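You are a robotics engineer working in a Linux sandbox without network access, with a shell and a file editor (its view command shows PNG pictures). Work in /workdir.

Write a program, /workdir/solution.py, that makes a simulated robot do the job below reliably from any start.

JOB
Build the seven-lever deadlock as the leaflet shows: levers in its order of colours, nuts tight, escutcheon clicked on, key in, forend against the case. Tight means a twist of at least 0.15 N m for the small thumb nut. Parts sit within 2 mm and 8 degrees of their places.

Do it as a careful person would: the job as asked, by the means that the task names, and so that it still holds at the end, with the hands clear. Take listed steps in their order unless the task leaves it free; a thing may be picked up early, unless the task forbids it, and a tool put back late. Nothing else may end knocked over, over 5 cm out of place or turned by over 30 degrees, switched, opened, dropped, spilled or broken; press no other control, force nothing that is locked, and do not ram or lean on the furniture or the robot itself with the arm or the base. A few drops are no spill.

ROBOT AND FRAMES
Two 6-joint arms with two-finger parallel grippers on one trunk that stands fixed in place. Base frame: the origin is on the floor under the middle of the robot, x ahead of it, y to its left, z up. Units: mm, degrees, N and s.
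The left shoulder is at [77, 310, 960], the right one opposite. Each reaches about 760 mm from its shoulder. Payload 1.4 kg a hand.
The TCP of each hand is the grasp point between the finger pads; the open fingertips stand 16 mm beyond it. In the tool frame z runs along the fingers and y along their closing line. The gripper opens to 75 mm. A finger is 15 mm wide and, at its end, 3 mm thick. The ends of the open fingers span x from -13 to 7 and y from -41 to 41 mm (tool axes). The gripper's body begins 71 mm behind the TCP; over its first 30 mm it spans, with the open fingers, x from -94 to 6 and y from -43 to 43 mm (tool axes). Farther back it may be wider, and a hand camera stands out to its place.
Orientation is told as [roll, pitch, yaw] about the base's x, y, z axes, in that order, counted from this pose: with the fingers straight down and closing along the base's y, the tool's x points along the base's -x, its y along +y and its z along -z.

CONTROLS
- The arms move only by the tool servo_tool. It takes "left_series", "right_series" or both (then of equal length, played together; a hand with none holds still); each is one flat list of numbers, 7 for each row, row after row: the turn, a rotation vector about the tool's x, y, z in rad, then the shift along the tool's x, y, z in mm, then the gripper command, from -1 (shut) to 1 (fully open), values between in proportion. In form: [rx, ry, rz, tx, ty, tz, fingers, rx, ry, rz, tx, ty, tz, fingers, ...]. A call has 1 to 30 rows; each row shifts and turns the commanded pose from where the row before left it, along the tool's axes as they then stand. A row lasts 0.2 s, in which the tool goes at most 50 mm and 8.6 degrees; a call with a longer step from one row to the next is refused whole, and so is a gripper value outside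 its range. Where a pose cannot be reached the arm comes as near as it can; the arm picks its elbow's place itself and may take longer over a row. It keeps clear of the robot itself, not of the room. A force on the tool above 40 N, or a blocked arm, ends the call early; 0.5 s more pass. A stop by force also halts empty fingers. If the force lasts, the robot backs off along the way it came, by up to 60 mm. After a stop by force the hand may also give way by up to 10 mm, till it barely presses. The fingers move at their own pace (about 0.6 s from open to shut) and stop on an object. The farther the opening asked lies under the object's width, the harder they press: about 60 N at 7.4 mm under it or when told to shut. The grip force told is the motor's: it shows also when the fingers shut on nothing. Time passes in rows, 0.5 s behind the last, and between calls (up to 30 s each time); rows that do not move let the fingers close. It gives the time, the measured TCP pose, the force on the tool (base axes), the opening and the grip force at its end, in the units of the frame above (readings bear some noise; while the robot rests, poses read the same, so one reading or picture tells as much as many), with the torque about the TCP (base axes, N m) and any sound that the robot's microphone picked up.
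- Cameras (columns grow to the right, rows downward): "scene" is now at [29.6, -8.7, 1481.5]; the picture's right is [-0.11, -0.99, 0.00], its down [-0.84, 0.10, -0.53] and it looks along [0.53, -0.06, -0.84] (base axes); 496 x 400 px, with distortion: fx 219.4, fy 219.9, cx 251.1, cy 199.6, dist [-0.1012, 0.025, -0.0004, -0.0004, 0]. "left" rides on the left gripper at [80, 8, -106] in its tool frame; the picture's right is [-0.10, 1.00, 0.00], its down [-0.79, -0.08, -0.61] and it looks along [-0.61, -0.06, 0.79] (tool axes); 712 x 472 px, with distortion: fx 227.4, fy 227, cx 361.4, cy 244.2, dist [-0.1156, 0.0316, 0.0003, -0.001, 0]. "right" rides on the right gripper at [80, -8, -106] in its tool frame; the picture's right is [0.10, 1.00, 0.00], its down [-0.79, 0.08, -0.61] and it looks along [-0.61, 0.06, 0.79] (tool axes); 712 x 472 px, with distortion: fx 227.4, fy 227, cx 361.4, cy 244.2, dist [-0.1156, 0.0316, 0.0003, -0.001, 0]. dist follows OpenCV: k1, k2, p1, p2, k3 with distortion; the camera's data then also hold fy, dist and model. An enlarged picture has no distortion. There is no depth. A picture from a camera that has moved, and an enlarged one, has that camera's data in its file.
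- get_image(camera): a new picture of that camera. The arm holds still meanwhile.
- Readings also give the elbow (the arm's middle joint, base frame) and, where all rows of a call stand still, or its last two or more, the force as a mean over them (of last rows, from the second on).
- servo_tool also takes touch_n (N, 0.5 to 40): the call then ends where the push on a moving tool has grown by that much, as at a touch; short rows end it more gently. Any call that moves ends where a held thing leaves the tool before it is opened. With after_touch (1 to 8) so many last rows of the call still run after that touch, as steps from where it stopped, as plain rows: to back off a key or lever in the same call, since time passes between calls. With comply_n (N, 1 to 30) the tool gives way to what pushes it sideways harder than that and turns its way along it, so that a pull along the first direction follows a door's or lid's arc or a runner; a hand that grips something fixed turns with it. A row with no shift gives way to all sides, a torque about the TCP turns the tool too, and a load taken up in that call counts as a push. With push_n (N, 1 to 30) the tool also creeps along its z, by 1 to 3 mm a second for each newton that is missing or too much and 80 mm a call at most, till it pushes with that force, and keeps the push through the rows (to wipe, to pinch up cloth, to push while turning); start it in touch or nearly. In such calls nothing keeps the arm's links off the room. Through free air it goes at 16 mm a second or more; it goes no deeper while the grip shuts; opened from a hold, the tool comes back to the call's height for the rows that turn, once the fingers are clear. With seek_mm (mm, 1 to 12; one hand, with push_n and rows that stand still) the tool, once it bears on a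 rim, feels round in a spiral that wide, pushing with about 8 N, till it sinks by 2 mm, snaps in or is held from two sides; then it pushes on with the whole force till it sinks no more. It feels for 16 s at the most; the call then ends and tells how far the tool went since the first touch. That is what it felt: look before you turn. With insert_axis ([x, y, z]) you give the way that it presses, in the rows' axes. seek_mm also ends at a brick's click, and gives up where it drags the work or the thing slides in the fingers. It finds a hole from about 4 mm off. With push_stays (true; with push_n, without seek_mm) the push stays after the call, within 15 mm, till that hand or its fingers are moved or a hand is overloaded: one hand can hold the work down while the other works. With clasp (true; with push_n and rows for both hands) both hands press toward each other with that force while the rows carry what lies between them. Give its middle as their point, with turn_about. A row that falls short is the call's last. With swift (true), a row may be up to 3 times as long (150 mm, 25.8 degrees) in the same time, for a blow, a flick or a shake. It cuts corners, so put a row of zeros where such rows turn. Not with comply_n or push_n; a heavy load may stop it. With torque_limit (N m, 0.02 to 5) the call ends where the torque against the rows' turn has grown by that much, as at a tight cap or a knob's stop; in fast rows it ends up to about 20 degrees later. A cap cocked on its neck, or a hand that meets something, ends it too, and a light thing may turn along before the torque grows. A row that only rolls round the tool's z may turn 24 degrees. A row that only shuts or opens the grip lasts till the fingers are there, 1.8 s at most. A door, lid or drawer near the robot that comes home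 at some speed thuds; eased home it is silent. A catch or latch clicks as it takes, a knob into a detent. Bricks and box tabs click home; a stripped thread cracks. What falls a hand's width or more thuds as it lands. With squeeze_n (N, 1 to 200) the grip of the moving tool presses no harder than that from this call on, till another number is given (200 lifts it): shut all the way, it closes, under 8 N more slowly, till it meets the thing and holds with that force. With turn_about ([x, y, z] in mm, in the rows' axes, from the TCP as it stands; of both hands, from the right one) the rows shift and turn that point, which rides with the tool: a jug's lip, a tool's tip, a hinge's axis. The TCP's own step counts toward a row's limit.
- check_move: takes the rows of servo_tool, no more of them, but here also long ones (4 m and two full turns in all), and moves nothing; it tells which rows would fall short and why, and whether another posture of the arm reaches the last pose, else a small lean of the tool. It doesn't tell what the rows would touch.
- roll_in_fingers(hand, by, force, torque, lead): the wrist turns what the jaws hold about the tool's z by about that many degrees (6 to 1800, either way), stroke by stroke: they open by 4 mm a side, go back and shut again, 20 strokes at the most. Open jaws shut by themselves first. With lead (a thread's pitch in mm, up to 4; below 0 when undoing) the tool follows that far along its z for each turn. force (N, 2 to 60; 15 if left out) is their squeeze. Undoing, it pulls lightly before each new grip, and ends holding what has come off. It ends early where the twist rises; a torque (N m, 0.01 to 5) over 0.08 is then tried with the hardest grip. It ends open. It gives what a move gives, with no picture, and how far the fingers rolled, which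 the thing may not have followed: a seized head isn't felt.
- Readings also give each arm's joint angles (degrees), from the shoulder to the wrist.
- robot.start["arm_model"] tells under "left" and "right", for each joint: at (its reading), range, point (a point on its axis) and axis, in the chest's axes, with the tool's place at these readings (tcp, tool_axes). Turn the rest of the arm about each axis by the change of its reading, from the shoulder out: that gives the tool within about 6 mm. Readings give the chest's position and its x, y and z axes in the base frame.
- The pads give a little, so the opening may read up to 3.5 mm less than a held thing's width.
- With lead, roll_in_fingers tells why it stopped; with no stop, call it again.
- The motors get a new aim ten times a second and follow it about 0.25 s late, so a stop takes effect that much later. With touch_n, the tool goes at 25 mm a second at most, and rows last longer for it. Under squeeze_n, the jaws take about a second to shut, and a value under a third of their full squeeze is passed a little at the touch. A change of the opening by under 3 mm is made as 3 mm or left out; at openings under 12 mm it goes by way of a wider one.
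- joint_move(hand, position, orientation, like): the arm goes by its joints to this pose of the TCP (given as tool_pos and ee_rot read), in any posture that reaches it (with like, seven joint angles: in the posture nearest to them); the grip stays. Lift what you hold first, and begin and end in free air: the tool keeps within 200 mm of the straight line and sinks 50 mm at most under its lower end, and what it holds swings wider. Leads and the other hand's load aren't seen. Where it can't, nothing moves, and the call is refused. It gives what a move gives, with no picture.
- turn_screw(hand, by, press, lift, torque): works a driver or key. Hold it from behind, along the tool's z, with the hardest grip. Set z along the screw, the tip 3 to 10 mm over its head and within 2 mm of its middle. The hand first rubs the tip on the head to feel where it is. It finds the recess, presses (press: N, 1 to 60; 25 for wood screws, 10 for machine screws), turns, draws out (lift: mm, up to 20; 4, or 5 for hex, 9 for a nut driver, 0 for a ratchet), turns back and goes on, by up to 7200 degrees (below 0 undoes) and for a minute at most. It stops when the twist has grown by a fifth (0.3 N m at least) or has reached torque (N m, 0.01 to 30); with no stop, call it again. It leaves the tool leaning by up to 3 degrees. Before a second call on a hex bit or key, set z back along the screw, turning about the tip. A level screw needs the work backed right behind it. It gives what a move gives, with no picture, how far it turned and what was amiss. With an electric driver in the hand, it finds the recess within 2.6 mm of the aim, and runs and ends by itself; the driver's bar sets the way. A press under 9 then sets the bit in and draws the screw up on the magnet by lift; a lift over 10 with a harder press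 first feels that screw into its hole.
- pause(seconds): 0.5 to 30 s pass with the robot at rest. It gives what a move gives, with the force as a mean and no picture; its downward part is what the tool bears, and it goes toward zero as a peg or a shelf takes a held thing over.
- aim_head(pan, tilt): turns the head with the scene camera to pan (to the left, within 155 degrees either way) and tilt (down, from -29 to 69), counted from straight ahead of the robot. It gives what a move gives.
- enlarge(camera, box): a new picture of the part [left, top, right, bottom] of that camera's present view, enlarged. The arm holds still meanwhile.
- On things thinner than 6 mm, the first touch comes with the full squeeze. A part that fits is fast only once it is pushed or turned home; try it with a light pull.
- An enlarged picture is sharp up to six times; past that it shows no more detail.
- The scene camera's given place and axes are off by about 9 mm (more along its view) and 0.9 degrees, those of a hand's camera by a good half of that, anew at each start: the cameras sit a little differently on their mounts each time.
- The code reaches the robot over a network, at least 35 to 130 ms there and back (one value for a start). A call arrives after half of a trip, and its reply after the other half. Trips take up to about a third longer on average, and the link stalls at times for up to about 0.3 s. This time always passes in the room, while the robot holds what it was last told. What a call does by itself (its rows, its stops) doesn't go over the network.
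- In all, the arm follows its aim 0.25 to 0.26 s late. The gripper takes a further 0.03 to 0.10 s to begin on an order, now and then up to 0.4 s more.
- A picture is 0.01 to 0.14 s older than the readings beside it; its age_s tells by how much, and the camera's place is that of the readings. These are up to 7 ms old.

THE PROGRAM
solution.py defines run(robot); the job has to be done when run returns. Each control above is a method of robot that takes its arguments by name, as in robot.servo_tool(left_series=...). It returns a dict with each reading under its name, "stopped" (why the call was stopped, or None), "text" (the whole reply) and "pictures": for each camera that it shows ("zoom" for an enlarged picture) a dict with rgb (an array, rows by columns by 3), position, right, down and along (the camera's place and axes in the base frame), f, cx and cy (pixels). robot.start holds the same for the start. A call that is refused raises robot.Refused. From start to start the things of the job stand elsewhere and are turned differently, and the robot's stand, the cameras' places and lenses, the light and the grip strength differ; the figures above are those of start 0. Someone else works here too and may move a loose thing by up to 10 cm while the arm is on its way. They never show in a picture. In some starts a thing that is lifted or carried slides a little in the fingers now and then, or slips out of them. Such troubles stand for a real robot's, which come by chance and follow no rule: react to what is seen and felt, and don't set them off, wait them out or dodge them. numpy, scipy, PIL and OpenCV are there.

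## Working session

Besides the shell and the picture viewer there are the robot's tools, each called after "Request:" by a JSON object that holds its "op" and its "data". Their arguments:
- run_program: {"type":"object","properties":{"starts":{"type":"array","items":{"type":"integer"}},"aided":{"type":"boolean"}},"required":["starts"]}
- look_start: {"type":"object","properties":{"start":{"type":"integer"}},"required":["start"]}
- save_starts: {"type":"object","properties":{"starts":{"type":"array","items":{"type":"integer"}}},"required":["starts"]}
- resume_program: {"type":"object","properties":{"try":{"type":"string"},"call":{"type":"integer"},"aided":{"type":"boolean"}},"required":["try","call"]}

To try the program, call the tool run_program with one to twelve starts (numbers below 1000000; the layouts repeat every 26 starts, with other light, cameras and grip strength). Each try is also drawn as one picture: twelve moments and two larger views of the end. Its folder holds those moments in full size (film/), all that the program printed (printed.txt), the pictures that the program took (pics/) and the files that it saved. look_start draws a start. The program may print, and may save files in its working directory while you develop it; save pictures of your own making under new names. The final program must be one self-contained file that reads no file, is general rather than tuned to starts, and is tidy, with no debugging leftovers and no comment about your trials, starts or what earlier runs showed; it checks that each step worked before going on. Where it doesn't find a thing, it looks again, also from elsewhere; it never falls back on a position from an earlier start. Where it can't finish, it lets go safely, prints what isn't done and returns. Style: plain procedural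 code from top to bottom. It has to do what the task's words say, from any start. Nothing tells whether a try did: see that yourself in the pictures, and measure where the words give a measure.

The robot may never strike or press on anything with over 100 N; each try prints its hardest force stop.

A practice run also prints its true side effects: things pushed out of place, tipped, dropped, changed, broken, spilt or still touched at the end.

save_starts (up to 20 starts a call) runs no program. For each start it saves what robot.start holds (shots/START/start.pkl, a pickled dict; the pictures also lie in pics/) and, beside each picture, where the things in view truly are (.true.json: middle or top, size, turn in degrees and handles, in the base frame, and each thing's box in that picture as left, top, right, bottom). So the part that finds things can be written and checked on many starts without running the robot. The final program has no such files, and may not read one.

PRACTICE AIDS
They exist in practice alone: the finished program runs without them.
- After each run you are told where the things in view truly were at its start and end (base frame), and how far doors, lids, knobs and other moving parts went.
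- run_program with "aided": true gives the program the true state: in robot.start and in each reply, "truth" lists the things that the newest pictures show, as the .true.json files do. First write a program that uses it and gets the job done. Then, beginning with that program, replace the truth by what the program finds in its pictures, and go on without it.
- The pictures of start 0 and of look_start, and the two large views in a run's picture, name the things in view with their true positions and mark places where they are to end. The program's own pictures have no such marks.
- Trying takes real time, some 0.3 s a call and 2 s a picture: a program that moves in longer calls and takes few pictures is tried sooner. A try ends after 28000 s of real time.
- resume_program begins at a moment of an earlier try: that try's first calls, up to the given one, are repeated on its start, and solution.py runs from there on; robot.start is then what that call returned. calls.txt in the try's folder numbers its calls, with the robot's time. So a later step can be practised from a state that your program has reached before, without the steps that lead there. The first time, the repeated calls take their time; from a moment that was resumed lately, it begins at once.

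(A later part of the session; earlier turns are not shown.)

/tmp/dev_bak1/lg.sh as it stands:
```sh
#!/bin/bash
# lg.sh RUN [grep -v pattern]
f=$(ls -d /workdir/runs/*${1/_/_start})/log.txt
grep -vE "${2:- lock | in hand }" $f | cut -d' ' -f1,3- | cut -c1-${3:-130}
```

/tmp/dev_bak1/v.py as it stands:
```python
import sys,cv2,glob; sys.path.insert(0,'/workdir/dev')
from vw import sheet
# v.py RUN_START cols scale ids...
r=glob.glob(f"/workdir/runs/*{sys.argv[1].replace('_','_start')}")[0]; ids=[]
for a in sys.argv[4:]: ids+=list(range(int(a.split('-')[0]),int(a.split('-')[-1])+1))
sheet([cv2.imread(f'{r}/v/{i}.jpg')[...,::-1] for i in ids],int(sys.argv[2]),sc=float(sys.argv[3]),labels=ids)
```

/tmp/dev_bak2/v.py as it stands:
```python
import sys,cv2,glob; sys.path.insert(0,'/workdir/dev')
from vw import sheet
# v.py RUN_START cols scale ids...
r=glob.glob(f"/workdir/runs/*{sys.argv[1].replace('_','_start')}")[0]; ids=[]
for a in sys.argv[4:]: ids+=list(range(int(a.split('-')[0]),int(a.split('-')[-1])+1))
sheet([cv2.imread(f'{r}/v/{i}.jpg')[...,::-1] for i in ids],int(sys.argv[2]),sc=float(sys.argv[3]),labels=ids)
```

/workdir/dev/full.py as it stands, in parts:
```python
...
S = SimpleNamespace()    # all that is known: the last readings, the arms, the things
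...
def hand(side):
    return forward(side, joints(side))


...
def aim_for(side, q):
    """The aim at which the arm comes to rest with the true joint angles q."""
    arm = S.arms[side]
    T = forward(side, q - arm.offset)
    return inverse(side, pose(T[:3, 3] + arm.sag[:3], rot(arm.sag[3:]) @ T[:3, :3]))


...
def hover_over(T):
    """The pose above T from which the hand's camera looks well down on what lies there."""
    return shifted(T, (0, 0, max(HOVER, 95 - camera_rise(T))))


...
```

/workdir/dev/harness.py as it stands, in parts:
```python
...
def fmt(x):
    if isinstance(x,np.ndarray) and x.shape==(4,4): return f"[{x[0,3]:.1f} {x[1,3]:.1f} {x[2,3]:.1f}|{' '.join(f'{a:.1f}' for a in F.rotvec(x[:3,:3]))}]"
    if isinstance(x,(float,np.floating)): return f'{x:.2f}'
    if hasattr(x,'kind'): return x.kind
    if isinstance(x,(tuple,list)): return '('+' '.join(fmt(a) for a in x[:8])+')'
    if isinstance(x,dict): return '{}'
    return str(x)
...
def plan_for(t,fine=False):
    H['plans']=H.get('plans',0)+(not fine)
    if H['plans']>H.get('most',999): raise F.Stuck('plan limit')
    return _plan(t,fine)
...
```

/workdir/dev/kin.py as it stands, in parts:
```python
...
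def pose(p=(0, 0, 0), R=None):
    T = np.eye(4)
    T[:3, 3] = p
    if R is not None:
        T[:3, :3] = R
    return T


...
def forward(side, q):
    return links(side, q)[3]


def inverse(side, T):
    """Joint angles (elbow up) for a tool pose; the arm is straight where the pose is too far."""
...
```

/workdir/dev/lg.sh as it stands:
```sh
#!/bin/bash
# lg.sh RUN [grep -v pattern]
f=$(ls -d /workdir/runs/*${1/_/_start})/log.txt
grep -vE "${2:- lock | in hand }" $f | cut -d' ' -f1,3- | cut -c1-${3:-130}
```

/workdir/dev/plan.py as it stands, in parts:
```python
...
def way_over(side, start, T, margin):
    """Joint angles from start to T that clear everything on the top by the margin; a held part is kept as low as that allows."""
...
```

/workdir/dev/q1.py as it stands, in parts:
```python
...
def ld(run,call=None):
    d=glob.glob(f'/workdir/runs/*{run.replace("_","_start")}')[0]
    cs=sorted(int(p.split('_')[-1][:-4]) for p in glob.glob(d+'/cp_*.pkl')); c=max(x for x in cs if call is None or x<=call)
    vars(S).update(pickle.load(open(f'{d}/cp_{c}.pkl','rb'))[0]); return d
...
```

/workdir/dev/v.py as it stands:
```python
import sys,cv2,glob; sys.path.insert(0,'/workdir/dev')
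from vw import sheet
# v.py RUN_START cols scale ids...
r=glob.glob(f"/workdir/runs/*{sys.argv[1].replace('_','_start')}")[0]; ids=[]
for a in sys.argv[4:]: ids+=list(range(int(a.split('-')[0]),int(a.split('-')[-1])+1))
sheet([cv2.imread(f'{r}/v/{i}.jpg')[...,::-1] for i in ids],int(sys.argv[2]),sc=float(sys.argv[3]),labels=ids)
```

```bash
cd /workdir/dev; mkdir -p bak57; cp *.py bak57/; python3 sm.py 57 | cut -c1-260; ./lg.sh 57_26 'xxx' 330 | tail -14; ./lg.sh 57_29 'xxx' 200 | tail -14; ls ../runs/057_start43/v ../runs/057_start29/v | grep jpg | tr '\n' ' '; python3 v.py 57_43 3 0.7 4 5 6 7 8 9
```

```text
== 057_start26
 52 v17 gui r L.94/.75 p2 =.91 .91 [-.3 -.1 -.4|.3 .0 .4]
 73 v23 sli r L.90 p2 s3 =.88 .88 [.4 -.1 -.1|-.2 .4 .1]
 96 v29 lev l L.74 p2 s2 =.76 .76 [.2 -.2 .1|.5 .2 -.2]
120 v35 lev l L.69 p2 s2 =.72 .72 [.2 .3 .5|.4 -.4 .8]
142 v41 lev l L.67 p3 s2 =.69 .69 [.3 .0 .3|.4 -.0 .1]
168 v48 lev l STAGE L.68 <182 set down lever [-1.2 1.1 -1.0|-0.1 -0.0 0.2]>
186 v50 lev r L.80 p2 s1 =.86 .86 [.4 -.2 .3|.6 .4 .1]
214 v56 lev l L.62 p3 s1 =.67 .67 [-.1 .1 .4|.2 -.1 .1]
237 v63 lev l STAGE L.72 <253 set down lever [-0.3 -0.5 -1.4|0.1 -0.0 -0.2]>
257 v65 lev r L.76 p2 s1 =.87 .87 [.5 -.1 .1|.5 .3 .0]
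285 v71 lev l STAGE L.67 <300 set down lever [-0.3 -0.9 -1.2|0.3 0.1 -0.2]>
304 v73 lev r L.79 p2 s1 =.84 .84 [.2 .1 .2|.4 -.1 .4]
333 v79 cov r L.68/.62 p3 s1 =.65 .65 [-.1 .3 -.1|.1 -.1 -.1]
357 v86 nut r L.75 p2 s1 =.75 .26 [-1.0 -.2 5.5|-.3 .6 .0] h22 n2
508 v116 nut r L.70 p4 s1 =.73 .31 [-1.1 -.2 5.7|-.2 .5 .0] h18 n2
648 v144 esc r L.79/.64 <657 watch left 81 (0.28 [520.0 264.4 880.0|113.6 113.3 -25.2])> p3 =.74 .74 [-.5 .6 .7|.0 .7 .2] <674 push right [518.1 -13.0 823.2|1.9 156.0 -0.4]> <682 ! servo_tool None heard: snap> =.69 .69 [-.1 .1 -.0|.7 .1 -.1]
687 v157 key r
== 057_start29
== 057_start30
 54 v17 gui r L.94/.70 p2 =.92 .92 [.0 .1 -.2|-.2 .0 .2]
 72 v23 sli r L.89 p2 s2 =.88 .88 [.5 -.3 .5|-.1 .3 .2]
 94 v29 lev l L.84 p4 s1 =.74 .74 [.2 -.1 .1|1.0 .0 -.2]
122 v37 lev l L.72 p2 s2 =.76 .76 [.2 .2 .4|.8 .1 .1]
145 v43 lev l L.72 p2 s1 =.81 .81 [.2 .1 .2|.7 .0 -.0]
165 v49 lev l L.76 p2 s2 =.87 .87 [.3 -.3 .3|1.0 .1 .2]
186 v55 lev l L.69 p3 s1 =.69 .69 [.2 -.1 -.0|.2 -.1 .0]
207 v62 lev l L.72 p3 =.86 .86 [.2 -.4 .3|.8 .3 -.0]
227 v69 lev l L.77 p2 =.79 .79 [-.3 -.1 .2|1.0 .2 -.6]
245 v75 cov r L.69/.61 p2 s1 =.61 .61 [.2 .2 .2|.0 .1 .3]
265 v81 nut r L.76 p4 s1 =.73 .46 [-.3 .9 6.9|-.4 -.1 .0] h13 <371 ! servo_tool stopped in row 15 (right hand): the held thing left the tool; the commanded pos> h2 <384 ! servo_tool stopped in row 22 (right hand): the held thing left the tool; the commanded po
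411 v107 nut r L.63 p2 =.79 .59 [-.5 -1.0 6.4|.1 -.1 .0] h15 <509 ! servo_tool stopped in row 21 (right hand): the held thing left the tool; the commanded pos> h1 n2
533 v131 esc r L.58/.75
538 v132 esc r L.74 <549 watch left 70 (0.23 [400.0 281.6 880.0|98.6 108.2 -35.9])> p31 =.69 .69 [.2 .6 1.0|1.1 .0 .7] <656 push right [428.7 2.2 823.4|-0.3 170.0 0.0]> <662 ! servo_tool None heard: snap> =.67 .67 [.1 .0 .3|.9 -.1 .8]
667 v205 key r L.81/.72 <675 watch left 41 (0.26 [400.0 279.1 880.0|98.1 108.6 -35.7])> p2 s4 =.60 .60 [.1 .1 .3|.1 -.1 -.2]
693 v213 for r L.77/.78 <705 watch left 116 (0.23 [460.0 204.2 940.0|109.9 132.4 -9.6])> p2 s1 <718 push right [442.1 -78.2 798.7|-103.3 -135.2 -10.9]> =.85 .85 [.4 -.3 -.0|-.3 .0 .1]
== 057_start31
 54 v17 gui l L.93/.67 p2 =.94 .94 [.4 .2 -.3|-.1 -.3 -.4]
 78 v23 sli r STAGE L.83 <93 set down slide [0.3 0.2 -0.6|0.0 -0.0 -0.2]>
 96 v25 sli l L.78 p2 s3 =.79 .79 [.4 .4 .1|.7 -.3 .1]
120 v31 lev l L.85 p3 s2 =.75 .75 [-.3 -.4 .1|.5 .3 -.3]
146 v38 lev l STAGE L.75 <161 set down lever [0.4 0.5 1.7|-0.2 -0.0 0.2]>
164 v40 lev l L.77 p2 s2 =.81 .81 [.1 -.5 .1|.9 .7 -1.6]
189 v46 lev l STAGE L.69 <204 set down lever [-1.2 -0.6 1.7|0.1 -0.1 -0.2]>
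207 v48 lev l L.78 p2 s1 =.81 .81 [.2 -.4 -.0|.0 .0 -.2]
231 v54 lev l L.76 <239 ! servo_tool stopped in row 14 (left hand): the held thing left the tool; the commanded pose> <239 SLIPPED lever [460.3 199.3 807.9|0.1 -0.2 -131.8]> <246 bearings 0.67 [-0.1 -1.3 -1.4|0.3 -0.3 -0.1]> <246 lying lever ((0.91 4.98 [467.3
249 v58 lev l L.74 p2 s1 =.79 .79 [.3 -.1 .1|.1 .3 -.5]
273 v64 lev l L.68 <279 ! servo_tool stopped in row 6 (left hand): the held thing left the tool; the commanded pose > <279 SLIPPED lever [293.0 310.6 777.2|-0.5 -0.2 163.2]> <286 lying lever ((0.70 4.02 [291.3 309.0 755.9|1.5 -1.5 163.3]) (0.69 3.99 [291.8 309
289 v67 lev l L.77 p2 s1 =.74 .74 [.3 .1 -.2|-.4 .3 .1]
308 v73 lev l L.70 p2 s1 =.86 .86 [-.3 .1 .3|-.1 .5 .1]
327 v79 lev l L.75 p2 s1 =.80 .80 [-.3 .2 .2|-.0 .2 -.2]
347 v85 cov l L.70/.62 p2 s2 =.62 .62 [-1.0 .5 .5|.2 -.2 .2]
367 v91 nut r L.70 p2 s1 =.73 .18 [-.8 -.1 5.5|-.4 .7 -.0] h18 n2
497 v117 nut l L.77 p2 =.85 .60 [-.1 -.0 5.5|-.3 -.0 .0] h13 <585 ! servo_tool stopped in row 20 (left hand): the held thing left the tool; the commanded pose> h4 n2
626 v142 esc r STAGE L.55/.74
631 v143 esc r L.72 <639 watch left 35 (0.24 [400.0 391.8 880.0|84.5 117.3 -30.8])> p12 =.72 .72 [-.5 .5 1.1|.6 .3 -.6] <683 push left [419.0 113.0 823.1|3.2 -180.0 -0.0]> <691 ! servo_tool None heard: snap> =.71 .71 [-.6 .1 .8|.0 .5 -.9]
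696 v174 key r L.80/.71 <706 watch left 19 (0.29 [400.0 392.7 880.0|83.6 117.8 -30.4])> p2 s3 =.54 .54 [.4 .0 -.1|.1 .0 -.1]
723 v182 for r L.78/.78 <733 watch left 91 (0.27 [340.0 312.0 1000.0|100.9 138.9 -8.8])> p2 s1 <746 push right [438.1 33.5 797.9|-82.0 -148.1 -8.6]> =.95 .75 [2.9 .2 .1|.1 -4.5 -.1] <757 push right [437.9 37.7 797.9|-82.0 -148.1 -8.6]> =.80 .80 [.0 .0 .1|.0 .0
== 057_start33
 55 v17 gui r STAGE L.71/.91
 57 v18 gui r L.91 p2 =.94 .94 [.2 -.1 -.3|-.5 .1 .1]
 77 v24 sli l L.69 p2 s3 <97 watch right 73 (0.32 [400.0 -292.5 880.0|-106.2 102.5 38.6])> p2 s2 =.75 .75 [.2 .0 .2|.7 -.2 -.3]
113 v36 lev l L.77 p2 s2 =.68 .68 [-.2 -.0 .2|1.1 .1 -.3]
136 v42 lev l L.65 p2 s2 =.66 .66 [.2 .1 .6|1.0 .1 .0]
156 v48 lev l L.67 p2 s1 =.65 .65 [.2 .5 .3|.6 -.2 .2]
177 v54 lev l L.65 p3 s2 =.73 .73 [.2 .2 .6|1.1 .0 -.0]
199 v61 lev l L.55 p2 s1 =.66 .66 [.2 .1 -.1|.1 .5 -.5]
218 v67 lev l L.67 p2 s1 =.78 .78 [-.3 -.1 .2|.5 .2 -.0]
238 v73 lev l L.66 p3 =.73 .73 [-.2 -.3 .4|.9 .1 .2]
258 v80 cov r L.70/.63 p2 s2 =.66 .66 [.4 .2 .5|-.2 -.1 -.2]
280 v86 nut r L.66 p2 s1 =.73 .52 [-1.1 -.2 6.4|.0 -.0 .0] h16 n2
405 v110 nut r L.65 p2 =.84 .63 [-.7 -.2 6.6|-.0 -.2 -.0] h16 n2
525 v134 esc r L.55/.69
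527 v135 esc r L.68 <536 watch left 40 (0.32 [340.0 286.1 880.0|108.2 117.7 -24.0])> p8 =.74 .74 [-.2 -.2 1.1|-.0 .9 -.2] <568 push right [364.7 7.0 823.1|2.6 -180.0 -0.0]> <574 ! servo_tool None heard: snap> =.74 .74 [.2 -.1 .4|.5 .1 .3]
579 v158 key r L.85/.74 <586 watch left 22 (0.26 [340.0 289.0 880.0|98.4 108.3 -35.8])> p2 s4 =.60 .60 [-.2 -.0 -.2|.4 .8 .0]
604 v166 for r L.77/.79 <613 watch left 96 (0.23 [400.0 208.6 940.0|110.2 132.1 -9.6])> p2 s1 <626 push right [381.0 -72.9 798.7|-101.5 -136.4 -10.7]> =.85 .85 [.3 -.2 -.1|-.3 .2 -.3]
== 057_start35
 53 v17 gui r L.85/.63 p2 =.78 .78 [.2 -.2 -.1|.2 .1 .1]
 72 v23 sli r L.02 L.07 <77 bearings 0.55 [-0.5 -0.3 -3.0|-0.0 0.7 0.4]> <77 lying slide ()> <77 lying slide ()> <93 lying slide ((0.82 5.40 [337.5 -83.1 737.3|0.2 0.1 -53.5]) (0.82 5.40 [337.5 -83.1 737.3|0.2 0.1> <95 bearings 0.64 [21.6 6.4 -4.1|0.3 0.5 0.2]
 95 v28 sli l L.16 L.74
 98 v30 sli l L.77
100 v31 sli l L.77 p2 s2 =.83 .83 [.4 .4 .2|.5 -.0 -.0]
120 v37 lev l L.22 L.80
123 v39 lev l L.51 p2 s2 =.77 .77 [-.2 .2 -.0|.1 -.0 -.0]
145 v45 lev l L.22 L.67
148 v47 lev l L.18 L.75 p4 s2 =.80 .59 [-.0 .0 .9|-.3 -.7 1.0]
175 v56 lev l L.27 L.69
178 v58 lev l L.15 L.81 p2 s2 =.68 .68 [.2 .5 .4|-.1 -.7 1.2]
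201 v65 lev l L.73 p3 s2 =.85 .85 [.3 .1 .2|-.0 -.1 .5]
224 v72 lev l L.18 L.67
227 v74 lev l L.21 L.77 p2 s1 =.71 .71 [.3 .1 -.0|-.2 .2 -.4]
248 v81 lev l L.72 p2 s1 =.88 .88 [-.2 .0 -.1|.1 .2 .0]
269 v87 lev l L.73 p2 =.83 .83 [-.2 -.2 -.1|.1 .0 .1]
291 v93 cov r L.50/.45 p2 s2 =.36 .36 [-.7 -.2 -1.2|-.5 -.1 -.6]
312 v99 nut r L.58 p2 =.79 .51 [-1.0 1.0 9.0|-.4 -.4 -.0] h18 n2
448 v125 nut r L.55 p2 =.61 .45 [-.9 -.3 6.5|-.2 -.3 .0] h13 <543 ! servo_tool stopped in row 21 (right hand): the held thing left the tool; the commanded pos> h2 n2
575 v148 esc r STAGE L.57/.50 <593 set down escutcheon [0.7 -0.6 -0.7|0.2 -0.0 -0.3]>
597 v150 esc r L.55 <607 watch left 48 (0.23 [460.0 273.2 880.0|102.1 105.6 -37.2])> p8 =.62 .62 [.1 .6 .9|.5 .3 .3] <639 push right [470.5 -5.2 823.6|0.6 163.0 -0.1]> <648 ! servo_tool None heard: snap> =.50 .50 [.6 .5 .1|.4 -.2 .1]
653 v173 key r L.67/.61 <665 watch left 35 (0.29 [460.0 273.7 880.0|101.5 106.0 -37.0])> p2 s4 =.42 .42 [.7 .2 -.0|.3 -.2 .0]
683 v181 for r L.65/.66 <692 watch left 90 (0.25 [520.0 196.6 940.0|96.7 109.5 -35.2])> p2 s1 <705 push right [484.2 -85.7 798.7|-104.1 -134.6 -10.9]> =.71 .71 [.2 -.2 .2|-.4 .3 .1]
== 057_start39
 53 v17 gui r L.85/.68 p2 =.82 .82 [-.0 -.2 -.1|-.1 .3 -.1]
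 73 v23 sli r L.75 p2 s2 =.74 .74 [.1 .1 -.0|.6 .2 .2]
 93 v29 lev l L.86 p3 s1 =.83 .83 [-.3 .6 .4|.4 -.3 1.1]
116 v36 lev l L.73 p2 s2 =.85 .85 [.3 .5 .6|.5 -.4 1.9]
137 v42 lev l L.72 p3 s1 =.82 .82 [.3 .0 .2|.6 .0 .4]
159 v49 lev l L.78 p2 s1 =.83 .83 [.3 .4 .6|.3 -.0 .9]
178 v55 lev l L.69 p2 s1 =.76 .76 [.2 .1 .2|-.0 -.2 .9]
197 v61 lev l L.72 p3 =.88 .88 [.0 -.2 .3|.4 .2 .5]
219 v68 lev l L.76 p2 =.84 .84 [-.1 -.8 .1|.9 .4 -.6]
237 v74 cov l L.68/.62 p2 s2 =.67 .57 [-.3 .6 .6|.3 .0 .1]
258 v80 nut r L.67 p2 s1 =.68 .11 [-.2 -.0 4.8|-.2 .3 -.0] h17 n2
397 v105 nut r L.64 p3 s1 =.86 .66 [-.4 -.0 7.2|-.1 .2 .0] h16 n2
529 v130 esc r L.70/.56 <541 watch left 43 (0.27 [400.0 334.3 1000.0|88.8 146.5 -7.8])> p5 =.65 .65 [-.4 .4 .9|-.2 .1 -.1] <564 push right [461.3 54.9 823.5|-0.0 156.0 0.0]> <570 ! servo_tool None heard: snap> =.64 .64 [.3 .3 .2|.4 .2 .4]
575 v147 key r L.74/.67 <582 watch left 28 (0.25 [460.0 333.9 880.0|103.2 104.8 -37.6])> p3 s5 =.70 .70 [-.5 -.0 .3|-.0 .3 -.5]
604 v157 for r L.75/.76 <614 watch left 96 (0.26 [400.0 255.1 1000.0|86.4 147.8 -7.6])> p2 s1 <627 push right [477.3 -25.5 798.7|-103.5 -135.0 -10.9]> =.78 .78 [.3 -.1 .1|-.1 .2 -.1]
== 057_start41
 51 v16 gui r L.87/.67
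 53 v17 gui l L.95 p2 =.95 .95 [.0 .0 -.4|-.1 -.2 -.3]
 73 v23 sli l L.83 p2 s2 =.84 .84 [.2 -.1 -.1|.4 .0 .1]
 95 v29 lev l L.82 p2 s2 =.81 .81 [.3 .4 .3|.5 .2 .2]
117 v35 lev l L.72 p2 s2 =.83 .83 [.1 .2 .4|.6 .2 .2]
139 v41 lev l L.72 p2 s1 =.80 .80 [.2 .5 .3|.3 -.6 1.1]
158 v47 lev l L.79 p2 s1 =.87 .87 [.3 .2 .4|.6 .2 .5]
178 v53 lev l L.71 p3 s1 =.81 .81 [-.2 -.4 -.0|.3 .0 -.2]
200 v60 lev l L.73 p4 s1 =.84 .84 [-.0 -.1 .1|.6 .3 -.3]
225 v68 lev l L.79 p2 =.84 .84 [-.3 -.2 .1|.6 .1 .4]
245 v74 cov l L.65/.60 p2 s2 =.67 .67 [.1 .4 -.2|.6 -.1 .5]
265 v80 nut r L.63 p2 s1 =.67 .12 [-.2 -.1 4.8|-.3 .4 -.0] h15 <364 ! servo_tool stopped in row 22 (left hand): the held thing left the tool; the commanded pose> n2
382 v103 nut l L.01 L.05 <389 lying nut ((0.72 2.79 [275.7 -203.0 740.5|0.0 -0.0 -169.4]) (0.72 2.79 [275.7 -203.0 740.5|0.0 -> <392 confirm nut [275.7 -203.0 740.5|0.0 -0.0 -169.4] ((0.92 3.68 [278.9 -202.7 743.7|0.0 0.1 -169.5]) > <392 found again nut [278.9
392 v107 nut l L.82 p3 s1 =.73 .19 [-.3 -.7 5.6|-.3 .1 -.0] h16 n2
536 v132 esc r L.70/.57 <547 watch left 58 (0.29 [460.0 329.6 940.0|113.2 113.7 -25.1])> p5 =.65 .65 [-.7 .5 1.0|-.0 .7 .1] <570 push right [461.2 48.9 823.5|0.4 156.0 -0.1]> <578 ! servo_tool None heard: snap> =.61 .61 [-.1 .2 .3|.4 .1 -.0]
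583 v149 key r L.74/.66 <591 watch left 34 (0.28 [460.0 328.1 880.0|103.2 104.8 -37.6])> p2 s3 =.50 .50 [-.4 .1 .5|-.1 -.1 -.1]
608 v157 for r L.74/.75 <620 watch left 113 (0.28 [400.0 249.1 940.0|105.8 135.4 -9.3])> p2 s1 <633 push right [476.9 -31.6 798.7|-103.9 -134.8 -10.9]> =.81 .81 [.3 -.4 -.2|-.3 .2 -.1]
== 057_start43
== 057_start44
 53 v17 gui r L.94/.72 p3 =.87 .87 [-.3 -.3 -.5|.1 .0 .3]
 74 v24 sli r L.79 p2 s2 =.79 .79 [.4 -.0 .1|.6 .1 .0]
 96 v30 lev l STAGE L.80 <111 set down lever [-0.2 -1.8 -1.5|0.2 0.2 -0.2]>
114 v32 lev r L.72 p2 s2 =.80 .80 [-.2 -.1 .1|.9 .5 -.7]
140 v38 lev l STAGE L.70 <153 set down lever [0.7 -0.9 -1.8|0.0 -0.0 -0.0]>
156 v40 lev r L.70 p3 s2 =.77 .77 [.4 -.3 .3|1.0 .5 -.5]
183 v47 lev l STAGE L.70 <198 set down lever [-0.3 0.2 -2.1|-0.1 0.0 -0.1]>
201 v49 lev r L.68 p2 s2 =.79 .79 [.4 -.3 -.1|.7 .4 -.3]
226 v55 lev l L.72 p2 s1 =.88 .88 [-.1 -.4 .1|.5 .2 -.2]
251 v61 lev l L.65 p2 =.72 .72 [.3 .1 .1|-.0 .1 .1]
272 v67 lev l L.69 p2 s1 =.84 .84 [.3 -.0 .0|.2 .2 .1]
292 v73 lev l L.72 p7 =.84 .84 [-.1 .1 .1|.2 .0 .2]
322 v84 cov r L.66/.58 p7 <348 watch left 79 (0.30 [520.0 176.2 880.0|111.0 115.4 -24.6])> p2 s2 =.56 .56 [-1.4 -.0 -1.4|.5 .5 -.3]
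364 v101 nut r L.70 p3 s1 =.89 .66 [-.6 .3 7.2|-.1 -.2 .0] h14 <484 ! servo_tool stopped in row 15 (right hand): the held thing left the tool; the commanded pos> h1 n2
513 v125 nut r L.64 p2 s1 =.73 .34 [-.4 -.9 6.4|-.4 .5 .0] h13 <611 ! servo_tool stopped in row 20 (right hand): the held thing left the tool; the commanded pos> h3 n2
648 v149 esc r L.65/.51 <661 watch left 82 (0.31 [520.0 174.3 880.0|105.5 103.0 -38.4])> p2 =.65 .65 [-.2 .6 1.2|.7 -.2 .4] <675 push right [513.3 -105.2 823.9|0.6 163.0 -0.1]> <681 ! servo_tool None heard: snap> =.64 .64 [-.2 .3 .1|.7 -.2 .7]
686 v160 key r L.78/.69 <696 watch left 52 (0.27 [520.0 174.6 880.0|105.2 103.2 -38.3])> <697 ! servo_tool None the left forearm leant on something, up to 7 N> p2 s4 =.47 .47 [.1 -.0 .1|-.0 -.1 .2]
714 v168 for r <715 ! servo_tool None the left forearm leant on something, up to 7 N> L.74/.74 <722 watch left 110 (0.26 [460.0 96.6 940.0|107.6 134.1 -9.4])> <723 ! servo_tool None the left forearm leant on something, up to 6 N> p2 s1 <735 push right [527.4 -
== 057_start45
 52 v17 gui r L.72/.81
 54 v18 gui l L.82 p3 =.92 .92 [.3 .0 -.6|-.2 .2 .0]
 76 v25 sli r L.71
 79 v26 sli r L.68 p3 s2 =.74 .74 [.2 .1 .4|.1 .4 .7]
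104 v33 lev l L.79 p2 s2 =.79 .79 [-.1 .3 .2|-.1 -.2 .3]
126 v39 lev l L.69 p2 s1 =.85 .85 [.2 .2 .2|.1 -.1 .6]
147 v45 lev l L.70 p2 s2 =.75 .75 [.2 .6 .2|-.1 -.2 .7]
167 v51 lev l L.70 p2 s1 =.84 .84 [.3 .3 .3|-.2 -.3 .9]
189 v57 lev l L.65 p2 s1 =.71 .71 [.1 .1 .0|-.2 -.0 .3]
208 v63 lev l L.71 p2 s1 =.86 .86 [-.3 .2 -.1|-.2 .2 .4]
230 v69 lev l L.71 p2 s1 =.85 .85 [.2 -.1 -.1|.1 .2 -.4]
250 v75 cov r L.52/.47 <256 way out [-6.9 -4. 0. ]> p3 s3 =.39 .39 [.1 .4 -.3|-.4 -.2 -.2]
275 v82 nut r L.81 p2 s1 =.64 .18 [-.1 .1 5.0|.4 .3 .0] h20 n2
416 v110 nut r L.64 p2 =.60 .14 [-1.0 -.2 5.7|-.3 .5 .0] h20 n2
551 v138 esc r L.65/.54 <562 watch left 80 (0.27 [460.0 275.1 940.0|110.7 131.8 -9.7])> p16 s1 =.61 .61 [-.5 .2 .9|-.3 1.0 -.0] <622 push right [511.6 -1.6 823.4|0.9 156.0 -0.2]> <628 ! servo_tool None heard: snap> =.60 .60 [.0 .2 -.1|.4 .3 .1]
633 v179 key r L.72/.65 <640 watch left 49 (0.26 [520.0 276.5 880.0|105.1 103.3 -38.2])> p2 s4 =.40 .40 [-.2 .2 .9|-.1 .6 .7]
658 v187 for r L.73/.73 <669 watch left 118 (0.26 [460.0 198.3 940.0|108.2 133.6 -9.5])> p2 s2 <683 push right [526.7 -82.1 798.7|-104.3 -134.4 -11.0]> =.73 .73 [.1 -.1 -.0|-.2 -.1 -.1]
== 057_start80
 68 v23 gui r L.72/.88
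 71 v24 gui r L.88 p3 =.92 .92 [-.0 .2 -.1|-.2 .2 -.1]
 95 v31 sli r L.78 p2 s3 <113 watch left 44 (0.28 [400.0 302.9 880.0|106.1 102.5 -38.6])> p2 s2 =.76 .76 [.3 .6 -.0|.7 .1 -.0]
129 v43 lev l L.77 p2 s2 =.70 .70 [.1 .9 .5|.4 -.7 1.6]
156 v49 lev l STAGE L.71 <169 set down lever [-0.1 -0.2 0.1|0.1 0.3 0.0]>
172 v51 lev l L.77 p2 s2 =.74 .74 [.1 .2 .4|.6 -.0 .3]
196 v57 lev l STAGE L.75 <208 ! servo_tool stopped in row 10 (left hand): the held thing left the tool; the commanded pose> <208 SLIPPED lever [283.3 326.3 767.7|0.8 -0.6 -165.0]> <215 bearings 0.60 [0.4 -0.2 -3.5|0.0 -0.1 0.0]> <215 lying lever ()> <215 lying
218 v61 lev l L.80 p2 s1 =.69 .69 [.3 .3 .2|.3 .2 .1]
242 v67 lev l L.70 p3 s2 =.79 .79 [.2 .2 .3|-.1 .3 .2]
265 v74 lev l L.61 p2 s1 =.67 .67 [.2 -.0 -.3|-.9 .1 .4]
284 v80 lev l L.67 p3 s1 =.82 .82 [-.3 -.1 .2|-.2 .5 -.1]
306 v87 lev l L.69 p2 =.77 .77 [.0 .2 .2|.0 -.0 .8]
324 v93 cov l L.57/.52 p2 s2 =.55 .55 [-.1 .4 .0|.0 .0 .1]
345 v99 nut r L.63 p2 =.71 .25 [-.9 .3 6.8|-.4 .3 .0] h13 <447 ! servo_tool stopped in row 22 (right hand): the held thing left the tool; the commanded pos> h1 <456 ! servo_tool stopped in row 23 (right hand): the held thing left the tool; the commanded pos> h
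492 v124 nut r L.92
497 v125 nut r L.93 p2 =.93 .72 [-.0 -.1 7.3|.2 .2 .0] h17 n2
621 v150 esc r L.61/.75
623 v151 esc r L.72 <633 watch left 29 (0.32 [340.0 321.2 880.0|108.0 117.8 -24.0])> p4 s1 =.69 .69 [-.2 .4 1.0|-.1 1.0 -.1] <654 push right [364.8 41.8 823.0|1.9 180.0 0.0]> <661 ! servo_tool None heard: snap> =.73 .73 [-.0 .3 .8|.0 .0 .3]
666 v166 key r L.80/.72
668 v167 key r L.78 <675 watch left 17 (0.26 [340.0 319.7 880.0|98.5 108.3 -35.8])> p2 s4 =.59 .59 [.1 -.1 .1|-.2 .3 -.3]
693 v175 for r L.75/.76 <701 watch left 74 (0.22 [400.0 243.5 940.0|94.3 111.2 -34.3])> p2 s1 <714 push right [379.3 -38.6 797.9|-86.3 -145.8 -9.1]> =.82 .82 [.1 -.3 .1|-.1 -.1 -.1]
669 v154 in hand escutcheon 0.69 [0.1 -0.1 0.0|0.1 -0.1 -0.0]
669 v154 peck 2 -3.11 [0.0 0.3 1.0|0.4 -0.1 0.1]
669 v154 before release 0 (0.99 0.34)
670 v154 let go -4.02 0.78 12
674 v155 lock 0.61 [-0.7 0.7 0.2|-0.0 -0.1 -0.0]
674 v155 seated escutcheon 0.74 0.74 [-0.5 0.6 0.7|0.0 0.7 0.2]
674 v155 push right [518.1 -13.0 823.2|1.9 156.0 -0.4]
677 v156 lock 0.65 [-0.4 -0.3 0.5|-0.6 0.4 0.1]
682 v156 ! servo_tool None heard: snap
682 v156 press [ -0.  -0. -30.] (-0.50 -0.90 26.90) [ -8.4  -1.6 -17. ] 1
687 v157 lock 0.64 [0.6 1.6 0.5|-0.0 0.1 0.1]
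687 v157 seated escutcheon 0.69 0.69 [-0.1 0.1 -0.0|0.7 0.1 -0.1]
687 v157 CHECKPOINT escutcheon real 1492
687 v157 plan key right [-0.0 -5.8 67.8|-105.4 105.4 36.3] 8.02 0.00 21.70 None
33 v8 sight left case True
35 v9 sight left case True
38 v10 sight left case True
40 v11 sight left lever True
42 v12 sight left lever True
45 v13 sight right case True
47 v14 sight right case True
49 v15 sight right case True
51 v16 sight right slide True
53 v17 sight right key True
1.jpg 10.jpg 11.jpg 12.jpg 13.jpg 14.jpg 15.jpg 16.jpg 17.jpg 18.jpg 19.jpg 2.jpg 20.jpg 21.jpg 22.jpg 23.jpg 24.jpg 25.jpg 26.jpg 27.jpg 28.jpg 29.jpg 3.jpg 30.jpg 31.jpg 32.jpg 33.jpg 34.jpg 35.jpg 36.jpg 37.jpg 38.jpg 39.jpg 4.jpg 40.jpg 41.jpg 5.jpg 6.jpg 7.jpg 8.jpg 9.jpg 1.jpg 2.jpg 3.jpg 4.jpg 5.jpg 6.jpg 7.jpg 8.jpg 9.jpg 
```

View /workdir/pics/m.png

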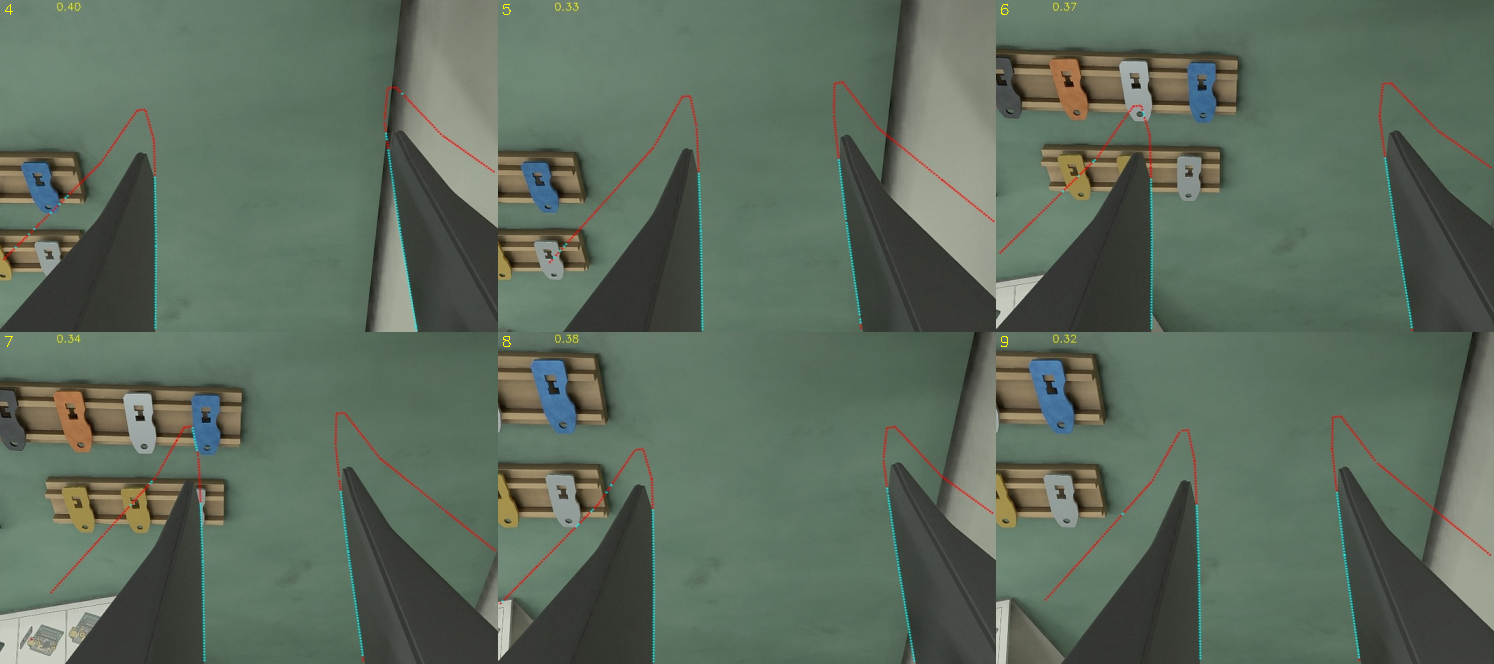

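```bash
cd /workdir/runs; tail -7 057_start26/glide.txt | cut -c1-260; tail -12 057_start26/calls.txt | cut -c1-200; grep -h leant 057_*/log.txt 052_*/log.txt | cut -c1-150; grep -E "^(66[1-3]|69[5-8]|71[5-6]|72[3-4]) " 057_start44/glide.txt | cut -c1-230; cd ../dev; python3 v.py 57_29 1 0.8 3
```

```text
689 r 10 F q [13.00 66.00 38.00 43.00 85.00 -6.00] sag [ 8.40 -1.80  0.50  0.20  0.10  0.10] err [ 0.13  1.70  2.56  0.97 -0.08  0.07] lag [ -0.48   5.69 -10.81   5.50  -0.41  -0.35] mm [-16.40  -2.00 -35.20] f [-2.00  0.00  1.00]
691 r 3 F q [13.00 70.00 40.00 50.00 85.00 -6.00] sag [ 8.40 -1.80  0.50  0.20  0.10  0.10] err [-0.08  3.58  5.42  3.05 -0.20 -0.01] lag [ -0.52   5.15 -10.80   5.45  -0.46  -0.52] mm [-42.80  -9.80 -69.00] f [ 1.00 -0.00  1.00]
694 r 13 F q [12.00 77.00 28.00 55.00 84.00 -7.00] sag [ 8.40 -1.80  0.50  0.20  0.10  0.10] err [-0.65 12.15 -7.35 12.25 -0.64 -0.48] lag [-0.13  1.21 -2.14  1.17 -0.16  0.05] mm [-46.90 -15.60 -97.10] f [-7.00 -2.00  1.00]
696 r 3 F q [12.00 82.00 21.00 61.00 84.00 -7.00] sag [ 8.40 -1.80  0.50  0.20  0.10  0.10] err [-0.38  4.82 -3.15  2.89 -0.53 -0.60] lag [-0.25  3.14  4.92  3.10 -0.02 -0.02] mm [-13.90  -5.60 -31.80] f [-1.00  0.00 10.00]
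699 r 15 F q [12.00 77.00 26.00 56.00 84.00 -7.00] sag [ 8.40 -1.80  0.50  0.20  0.10  0.10] err [-0.77 12.70 -8.98 13.14 -0.84 -0.40] lag [-0.17  0.45 -0.52  0.33 -0.22 -0.06] mm [-45.40 -15.90 -94.70] f [-7.00 -1.00  2.00]
701 r 3 F q [12.00 81.00 23.00 61.00 84.00 -7.00] sag [ 8.40 -1.80  0.50  0.20  0.10  0.10] err [-0.20  2.83  1.52  1.16 -0.71 -0.67] lag [-0.39  4.07  2.83  4.18 -0.07 -0.15] mm [-19.50  -4.50 -35.00] f [-2.00  0.00 10.00]
703 r 28 F q [-35.00   6.00  99.00  76.00  90.00 -36.00] sag [ 5.60 -1.40  0.50 -0.10 -0.20  0.00] err [ 0.53  1.85 -1.90  0.79 -0.16  0.24] lag [-0.08 -0.36  0.09 -0.12  0.26 -0.05] mm [ 6.20 -0.80 -0.10] f [ 1.00  1.00 -1.00]
692 1634.4 s joint_move
693 1638.1 s servo_tool
694 1639.3 s servo_tool
695 1640.7 s servo_tool
696 1641.7 s servo_tool
697 1642.6 s joint_move
698 1646.7 s servo_tool
699 1647.9 s servo_tool
700 1649.3 s servo_tool
701 1650.3 s servo_tool
702 1651.2 s joint_move
703 1658.1 s servo_tool
697 1740s v161 ! servo_tool None the left forearm leant on something, up to 7 N
715 1776s v168 ! servo_tool None the left forearm leant on something, up to 7 N
723 1799s v169 ! servo_tool None the left forearm leant on something, up to 6 N
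742 1850s v176 ! servo_tool None the left forearm leant on something, up to 4 N
743 1851s v176 ! servo_tool None the left forearm leant on something, up to 4 N
661 r 22 F q [  27.00   34.00  101.00   10.00  106.00   22.00] sag [ 1.40 -0.10  1.00 -0.00 -0.30  0.20] err [ 0.00 -0.16 -0.07  0.15  0.19 -0.01] lag [ 0.08  0.46  0.26 -0.52  0.07 -0.02] mm [ 0.40 -0.40  1.50] f [ 0.00 -0.00 -0.
662 l 23 F q [  7.00  46.00  65.00  64.00  50.00 -84.00] sag [-3.40 -0.80  0.50 -0.20  0.10  0.30] err [ 0.25  0.50 -0.94  0.29  0.12 -0.34] lag [ 0.09 -0.96  2.01 -1.43 -0.40  0.40] mm [ 2.20 -1.90  0.10] f [ 0.00  0.00  0.00]
695 r 9 F q [  7.00  61.00  46.00  44.00  79.00 -19.00] sag [ 0.60 -0.50  0.30  0.10 -0.20 -0.10] err [ 0.06  0.18  0.22 -0.17 -0.06 -0.07] lag [-0.11 -0.67 -0.06 -0.10 -0.03  0.06] mm [-0.70  0.70 -2.80] f [-1.00 -0.00 -1.00]
696 r 15 F q [  26.00   35.00   85.00   32.00  103.00   23.00] sag [ 1.20 -0.40  1.90  0.20 -0.40 -0.00] err [ 0.06  0.23  0.33 -0.22  0.04  0.10] lag [ 0.00  0.00  0.24 -0.40  0.15  0.14] mm [-1.20 -0.10 -3.40] f [-2.00 -1.00 -1.
697 l 23 F q [  7.00  45.00  67.00  63.00  50.00 -83.00] sag [-3.50 -0.40  0.70 -0.00  0.10  0.40] err [ 0.04 -0.24  0.50 -0.53  0.14 -0.27] lag [ 0.21 -0.68  1.35 -1.10 -0.26  0.59] mm [ 0.30  0.00 -0.50] f [-3.00  0.00 -1.00]
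715 l 23 F q [-36.00   4.00 100.00  76.00  90.00 -36.00] sag [-4.40 -0.40  0.60  0.00  0.00  0.60] err [ 0.22  0.43 -0.54  0.25 -0.12 -0.14] lag [-0.76 -1.37  1.29  0.21  0.30  0.44] mm [ 2.00 -0.10  0.40] f [ 1.00 -0.00  1.00]
716 r 16 F q [-13.00  57.00  57.00  35.00  89.00  -1.00] sag [ 0.70 -0.00  0.50 -0.00 -0.20 -0.10] err [-0.11 -0.34  0.38 -0.23 -0.38 -0.17] lag [-0.06  0.52 -0.47  0.15  0.10 -0.03] mm [-0.20 -0.10  1.40] f [-5.00  2.00  0.00]
723 l 19 F q [ 28.00  42.00  55.00  76.00  82.00 -48.00] sag [-3.20 -0.60  0.70 -0.00 -0.00  0.50] err [ 0.10 -0.57  1.01 -0.28  0.00  0.26] lag [ 0.34 -0.20  0.49 -0.22 -0.05  0.38] mm [-2.70  0.40 -0.20] f [-6.00  4.00 -2.00]
```

View /workdir/pics/m.png

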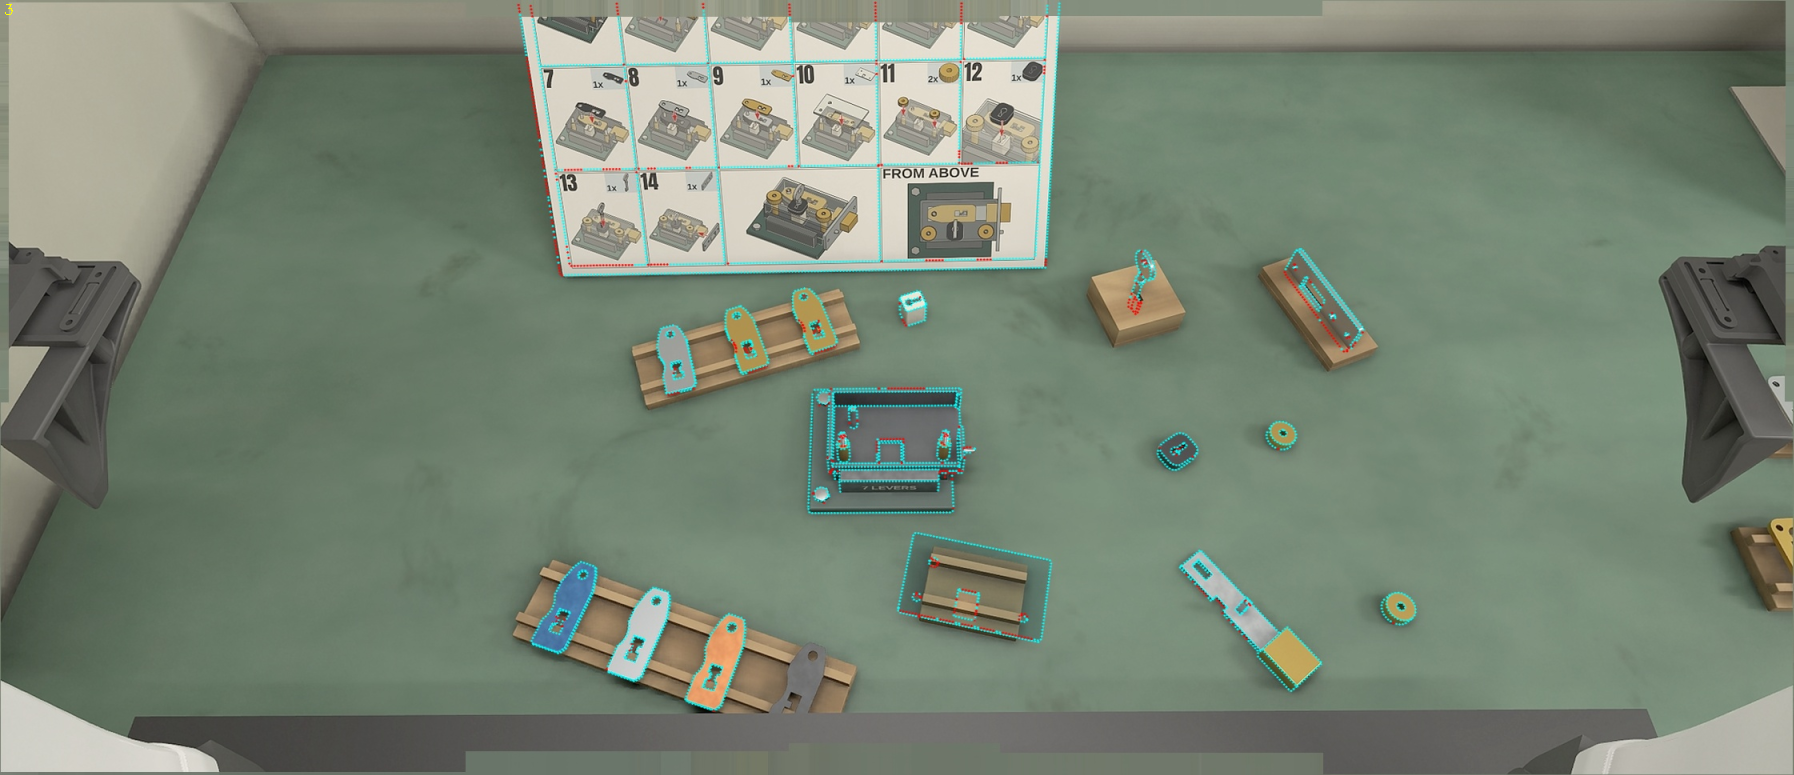

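```bash
cd /workdir/dev; sed -n 62,119p kin.py; cat > t3.py <<'E'
from f1 import *
from harness import fmt
F.note=lambda *a: None
ld('57_26'); t=[t for t in S.order if not t.built][0]; pl=plan_for(t); a=S.arms['right']; print(a.usual,a.offset,a.sag,fmt(t.pose))
T=hover_over(t.pose@pl.grip.pose); print(fmt(T),inverse('right',T)); a.offset=a.usual; a.opening=pl.opening
for q in way_over('right',hand('right'),T,12): print(q,fmt(forward('right',q)),aim_for('right',q))
E
cd /tmp/w; python3 /workdir/dev/t3.py; cd /workdir/dev; python3 v.py 57_29 3 0.6 20 21 22
```

```text
# ---------------------------------------------------------------- arm kinematics
SIGN = {"left": 1.0, "right": -1.0}
Q_LOW = np.array([-148.0, -88, 25, -88, 2, -118])
Q_HIGH = np.array([173.0, 118, 175, 88, 178, 118])
SHOULDER_Z = 960.0
UPPER, FORE, FORE_BEND = 264.0, np.hypot(60, 245), np.degrees(np.arctan2(60, 245))
WRIST, HAND_Z, HAND_X = 74.0, 166.3, 44.0


def links(side, q):
    """Elbow, wrist joint, wrist centre and tool pose for the six joint angles."""
    s = SIGN[side]
    R = rot((0, 0, -s * q[0]))
    p = np.array([60.0, 300 * s, SHOULDER_Z]) + R @ (20, 0, 0)
    elbow = p + R @ rot((0, q[1], 0)) @ (0, 0, UPPER)
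    joint = elbow + R @ rot((0, q[1] + q[2], 0)) @ (-60, 0, 245)
    R = R @ rot((0, q[1] + q[2] + q[3], 0))
    centre = joint + R @ (0, 0, WRIST)
    R = R @ rot((-s * q[4], 0, 0)) @ rot((0, q[5], 0)) @ rot((90 * s, 0, 0))
    return elbow, joint, centre, pose(centre + R @ (HAND_X, 0, HAND_Z), R)


def forward(side, q):
    return links(side, q)[3]


def inverse(side, T):
    """Joint angles (elbow up) for a tool pose; the arm is straight where the pose is too far."""
    s = SIGN[side]
    R = T[:3, :3]
    w = T[:3, 3] - R @ (HAND_X, 0, HAND_Z) - (60.0, 300 * s, SHOULDER_Z)
    a = np.arctan2(w[1], w[0])
    c, n = np.cos(a), np.sin(a)
    L = np.array([[c, n, 0], [-n, c, 0], [0, 0, 1]]) @ R
    pitch = np.arctan2(L[0, 2], L[2, 2]) % (2 * np.pi)
    r = np.hypot(w[0], w[1]) - 20 - WRIST * np.sin(pitch)
    h = w[2] - WRIST * np.cos(pitch)
    k = (r * r + h * h - UPPER ** 2 - FORE ** 2) / (2 * UPPER * FORE)
    bend = np.arccos(np.clip(k, -1, 1))
    q1 = np.arctan2(r, h) - np.arctan2(FORE * np.sin(bend), UPPER + FORE * np.cos(bend))
    c, n = np.cos(pitch), np.sin(pitch)
    M = np.array([[c, 0, -n], [0, 1, 0], [n, 0, c]]) @ L
    q4 = np.arctan2(M[2, 2], -s * M[1, 2])
    q5 = np.arctan2(s * M[0, 1], M[0, 0])
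    return np.degrees([-s * a, q1, bend, pitch - q1 - bend, q4, q5]) + (0, 0, FORE_BEND, -FORE_BEND, 0, 0)


def joint_room(q):
    """The least room left to a joint's end, in degrees."""
    return min((q - Q_LOW).min(), (Q_HIGH - q).min())


def read_pose(reply, side):
    R = Rotation.from_euler("xyz", reply[side + "_ee_rot"], degrees=True).as_matrix()
    return pose(reply[side + "_tool_pos"], R @ FINGERS_DOWN)


[-1.3 -0.3  0.9  1.4  1.3  0.7] [-0.7 -0.9  2.4  0.5  2.3  1.1] [ 8.4 -1.8  0.5  0.2  0.1  0.1] [670.6 -153.2 746.0|0.0 0.0 -69.4]
[665.1 -155.2 874.5|-25.5 140.1 8.8] [12.6 64.4 35.4 42.4 85.  -6.4]
[ 32.9  57.7  46.3  55.3 102.3  31.3] [525.1 -14.7 861.3|0.9 156.1 0.9] [ 33.4  60.5  40.4  56.1 100.5  29.9]
[ 31.4  58.2  45.5  54.4 101.   28.6] [535.9 -22.4 861.5|-1.0 155.6 2.1] [32.  61.2 39.3 55.4 99.2 27.2]
[29.1 58.9 44.3 52.9 99.1 24.3] [552.6 -35.2 862.1|-3.9 154.6 3.7] [29.7 62.2 37.5 54.3 97.3 23. ]
[26.2 59.9 42.7 51.1 96.6 18.9] [573.6 -52.7 863.2|-7.7 153.0 5.6] [26.8 63.6 35.1 52.9 94.8 17.7]
[23.  61.  41.  49.  93.9 12.9] [596.4 -73.9 864.9|-11.9 150.6 7.2] [23.6 65.2 32.3 51.4 92.1 11.8]
[19.8 62.  39.3 47.  91.2  7. ] [618.6 -97.0 867.2|-16.1 147.8 8.3] [20.5 67.  29.2 50.1 89.3  5.9]
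[16.9 63.  37.7 45.2 88.7  1.6] [637.9 -119.4 869.7|-20.0 144.9 8.9] [17.6 68.8 26.  49.1 86.9  0.5]
[14.6 63.8 36.5 43.7 86.7 -2.7] [652.8 -138.3 872.2|-22.9 142.4 8.9] [15.3 70.4 22.9 48.6 84.9 -3.7]
[13.1 64.2 35.7 42.7 85.5 -5.4] [662.0 -150.8 873.9|-24.9 140.7 8.8] [13.9 71.8 20.4 48.6 83.7 -6.4]
[12.6 64.4 35.4 42.4 85.  -6.4] [665.1 -155.2 874.5|-25.5 140.1 8.8] [13.4 72.3 19.3 48.7 83.2 -7.4]
```

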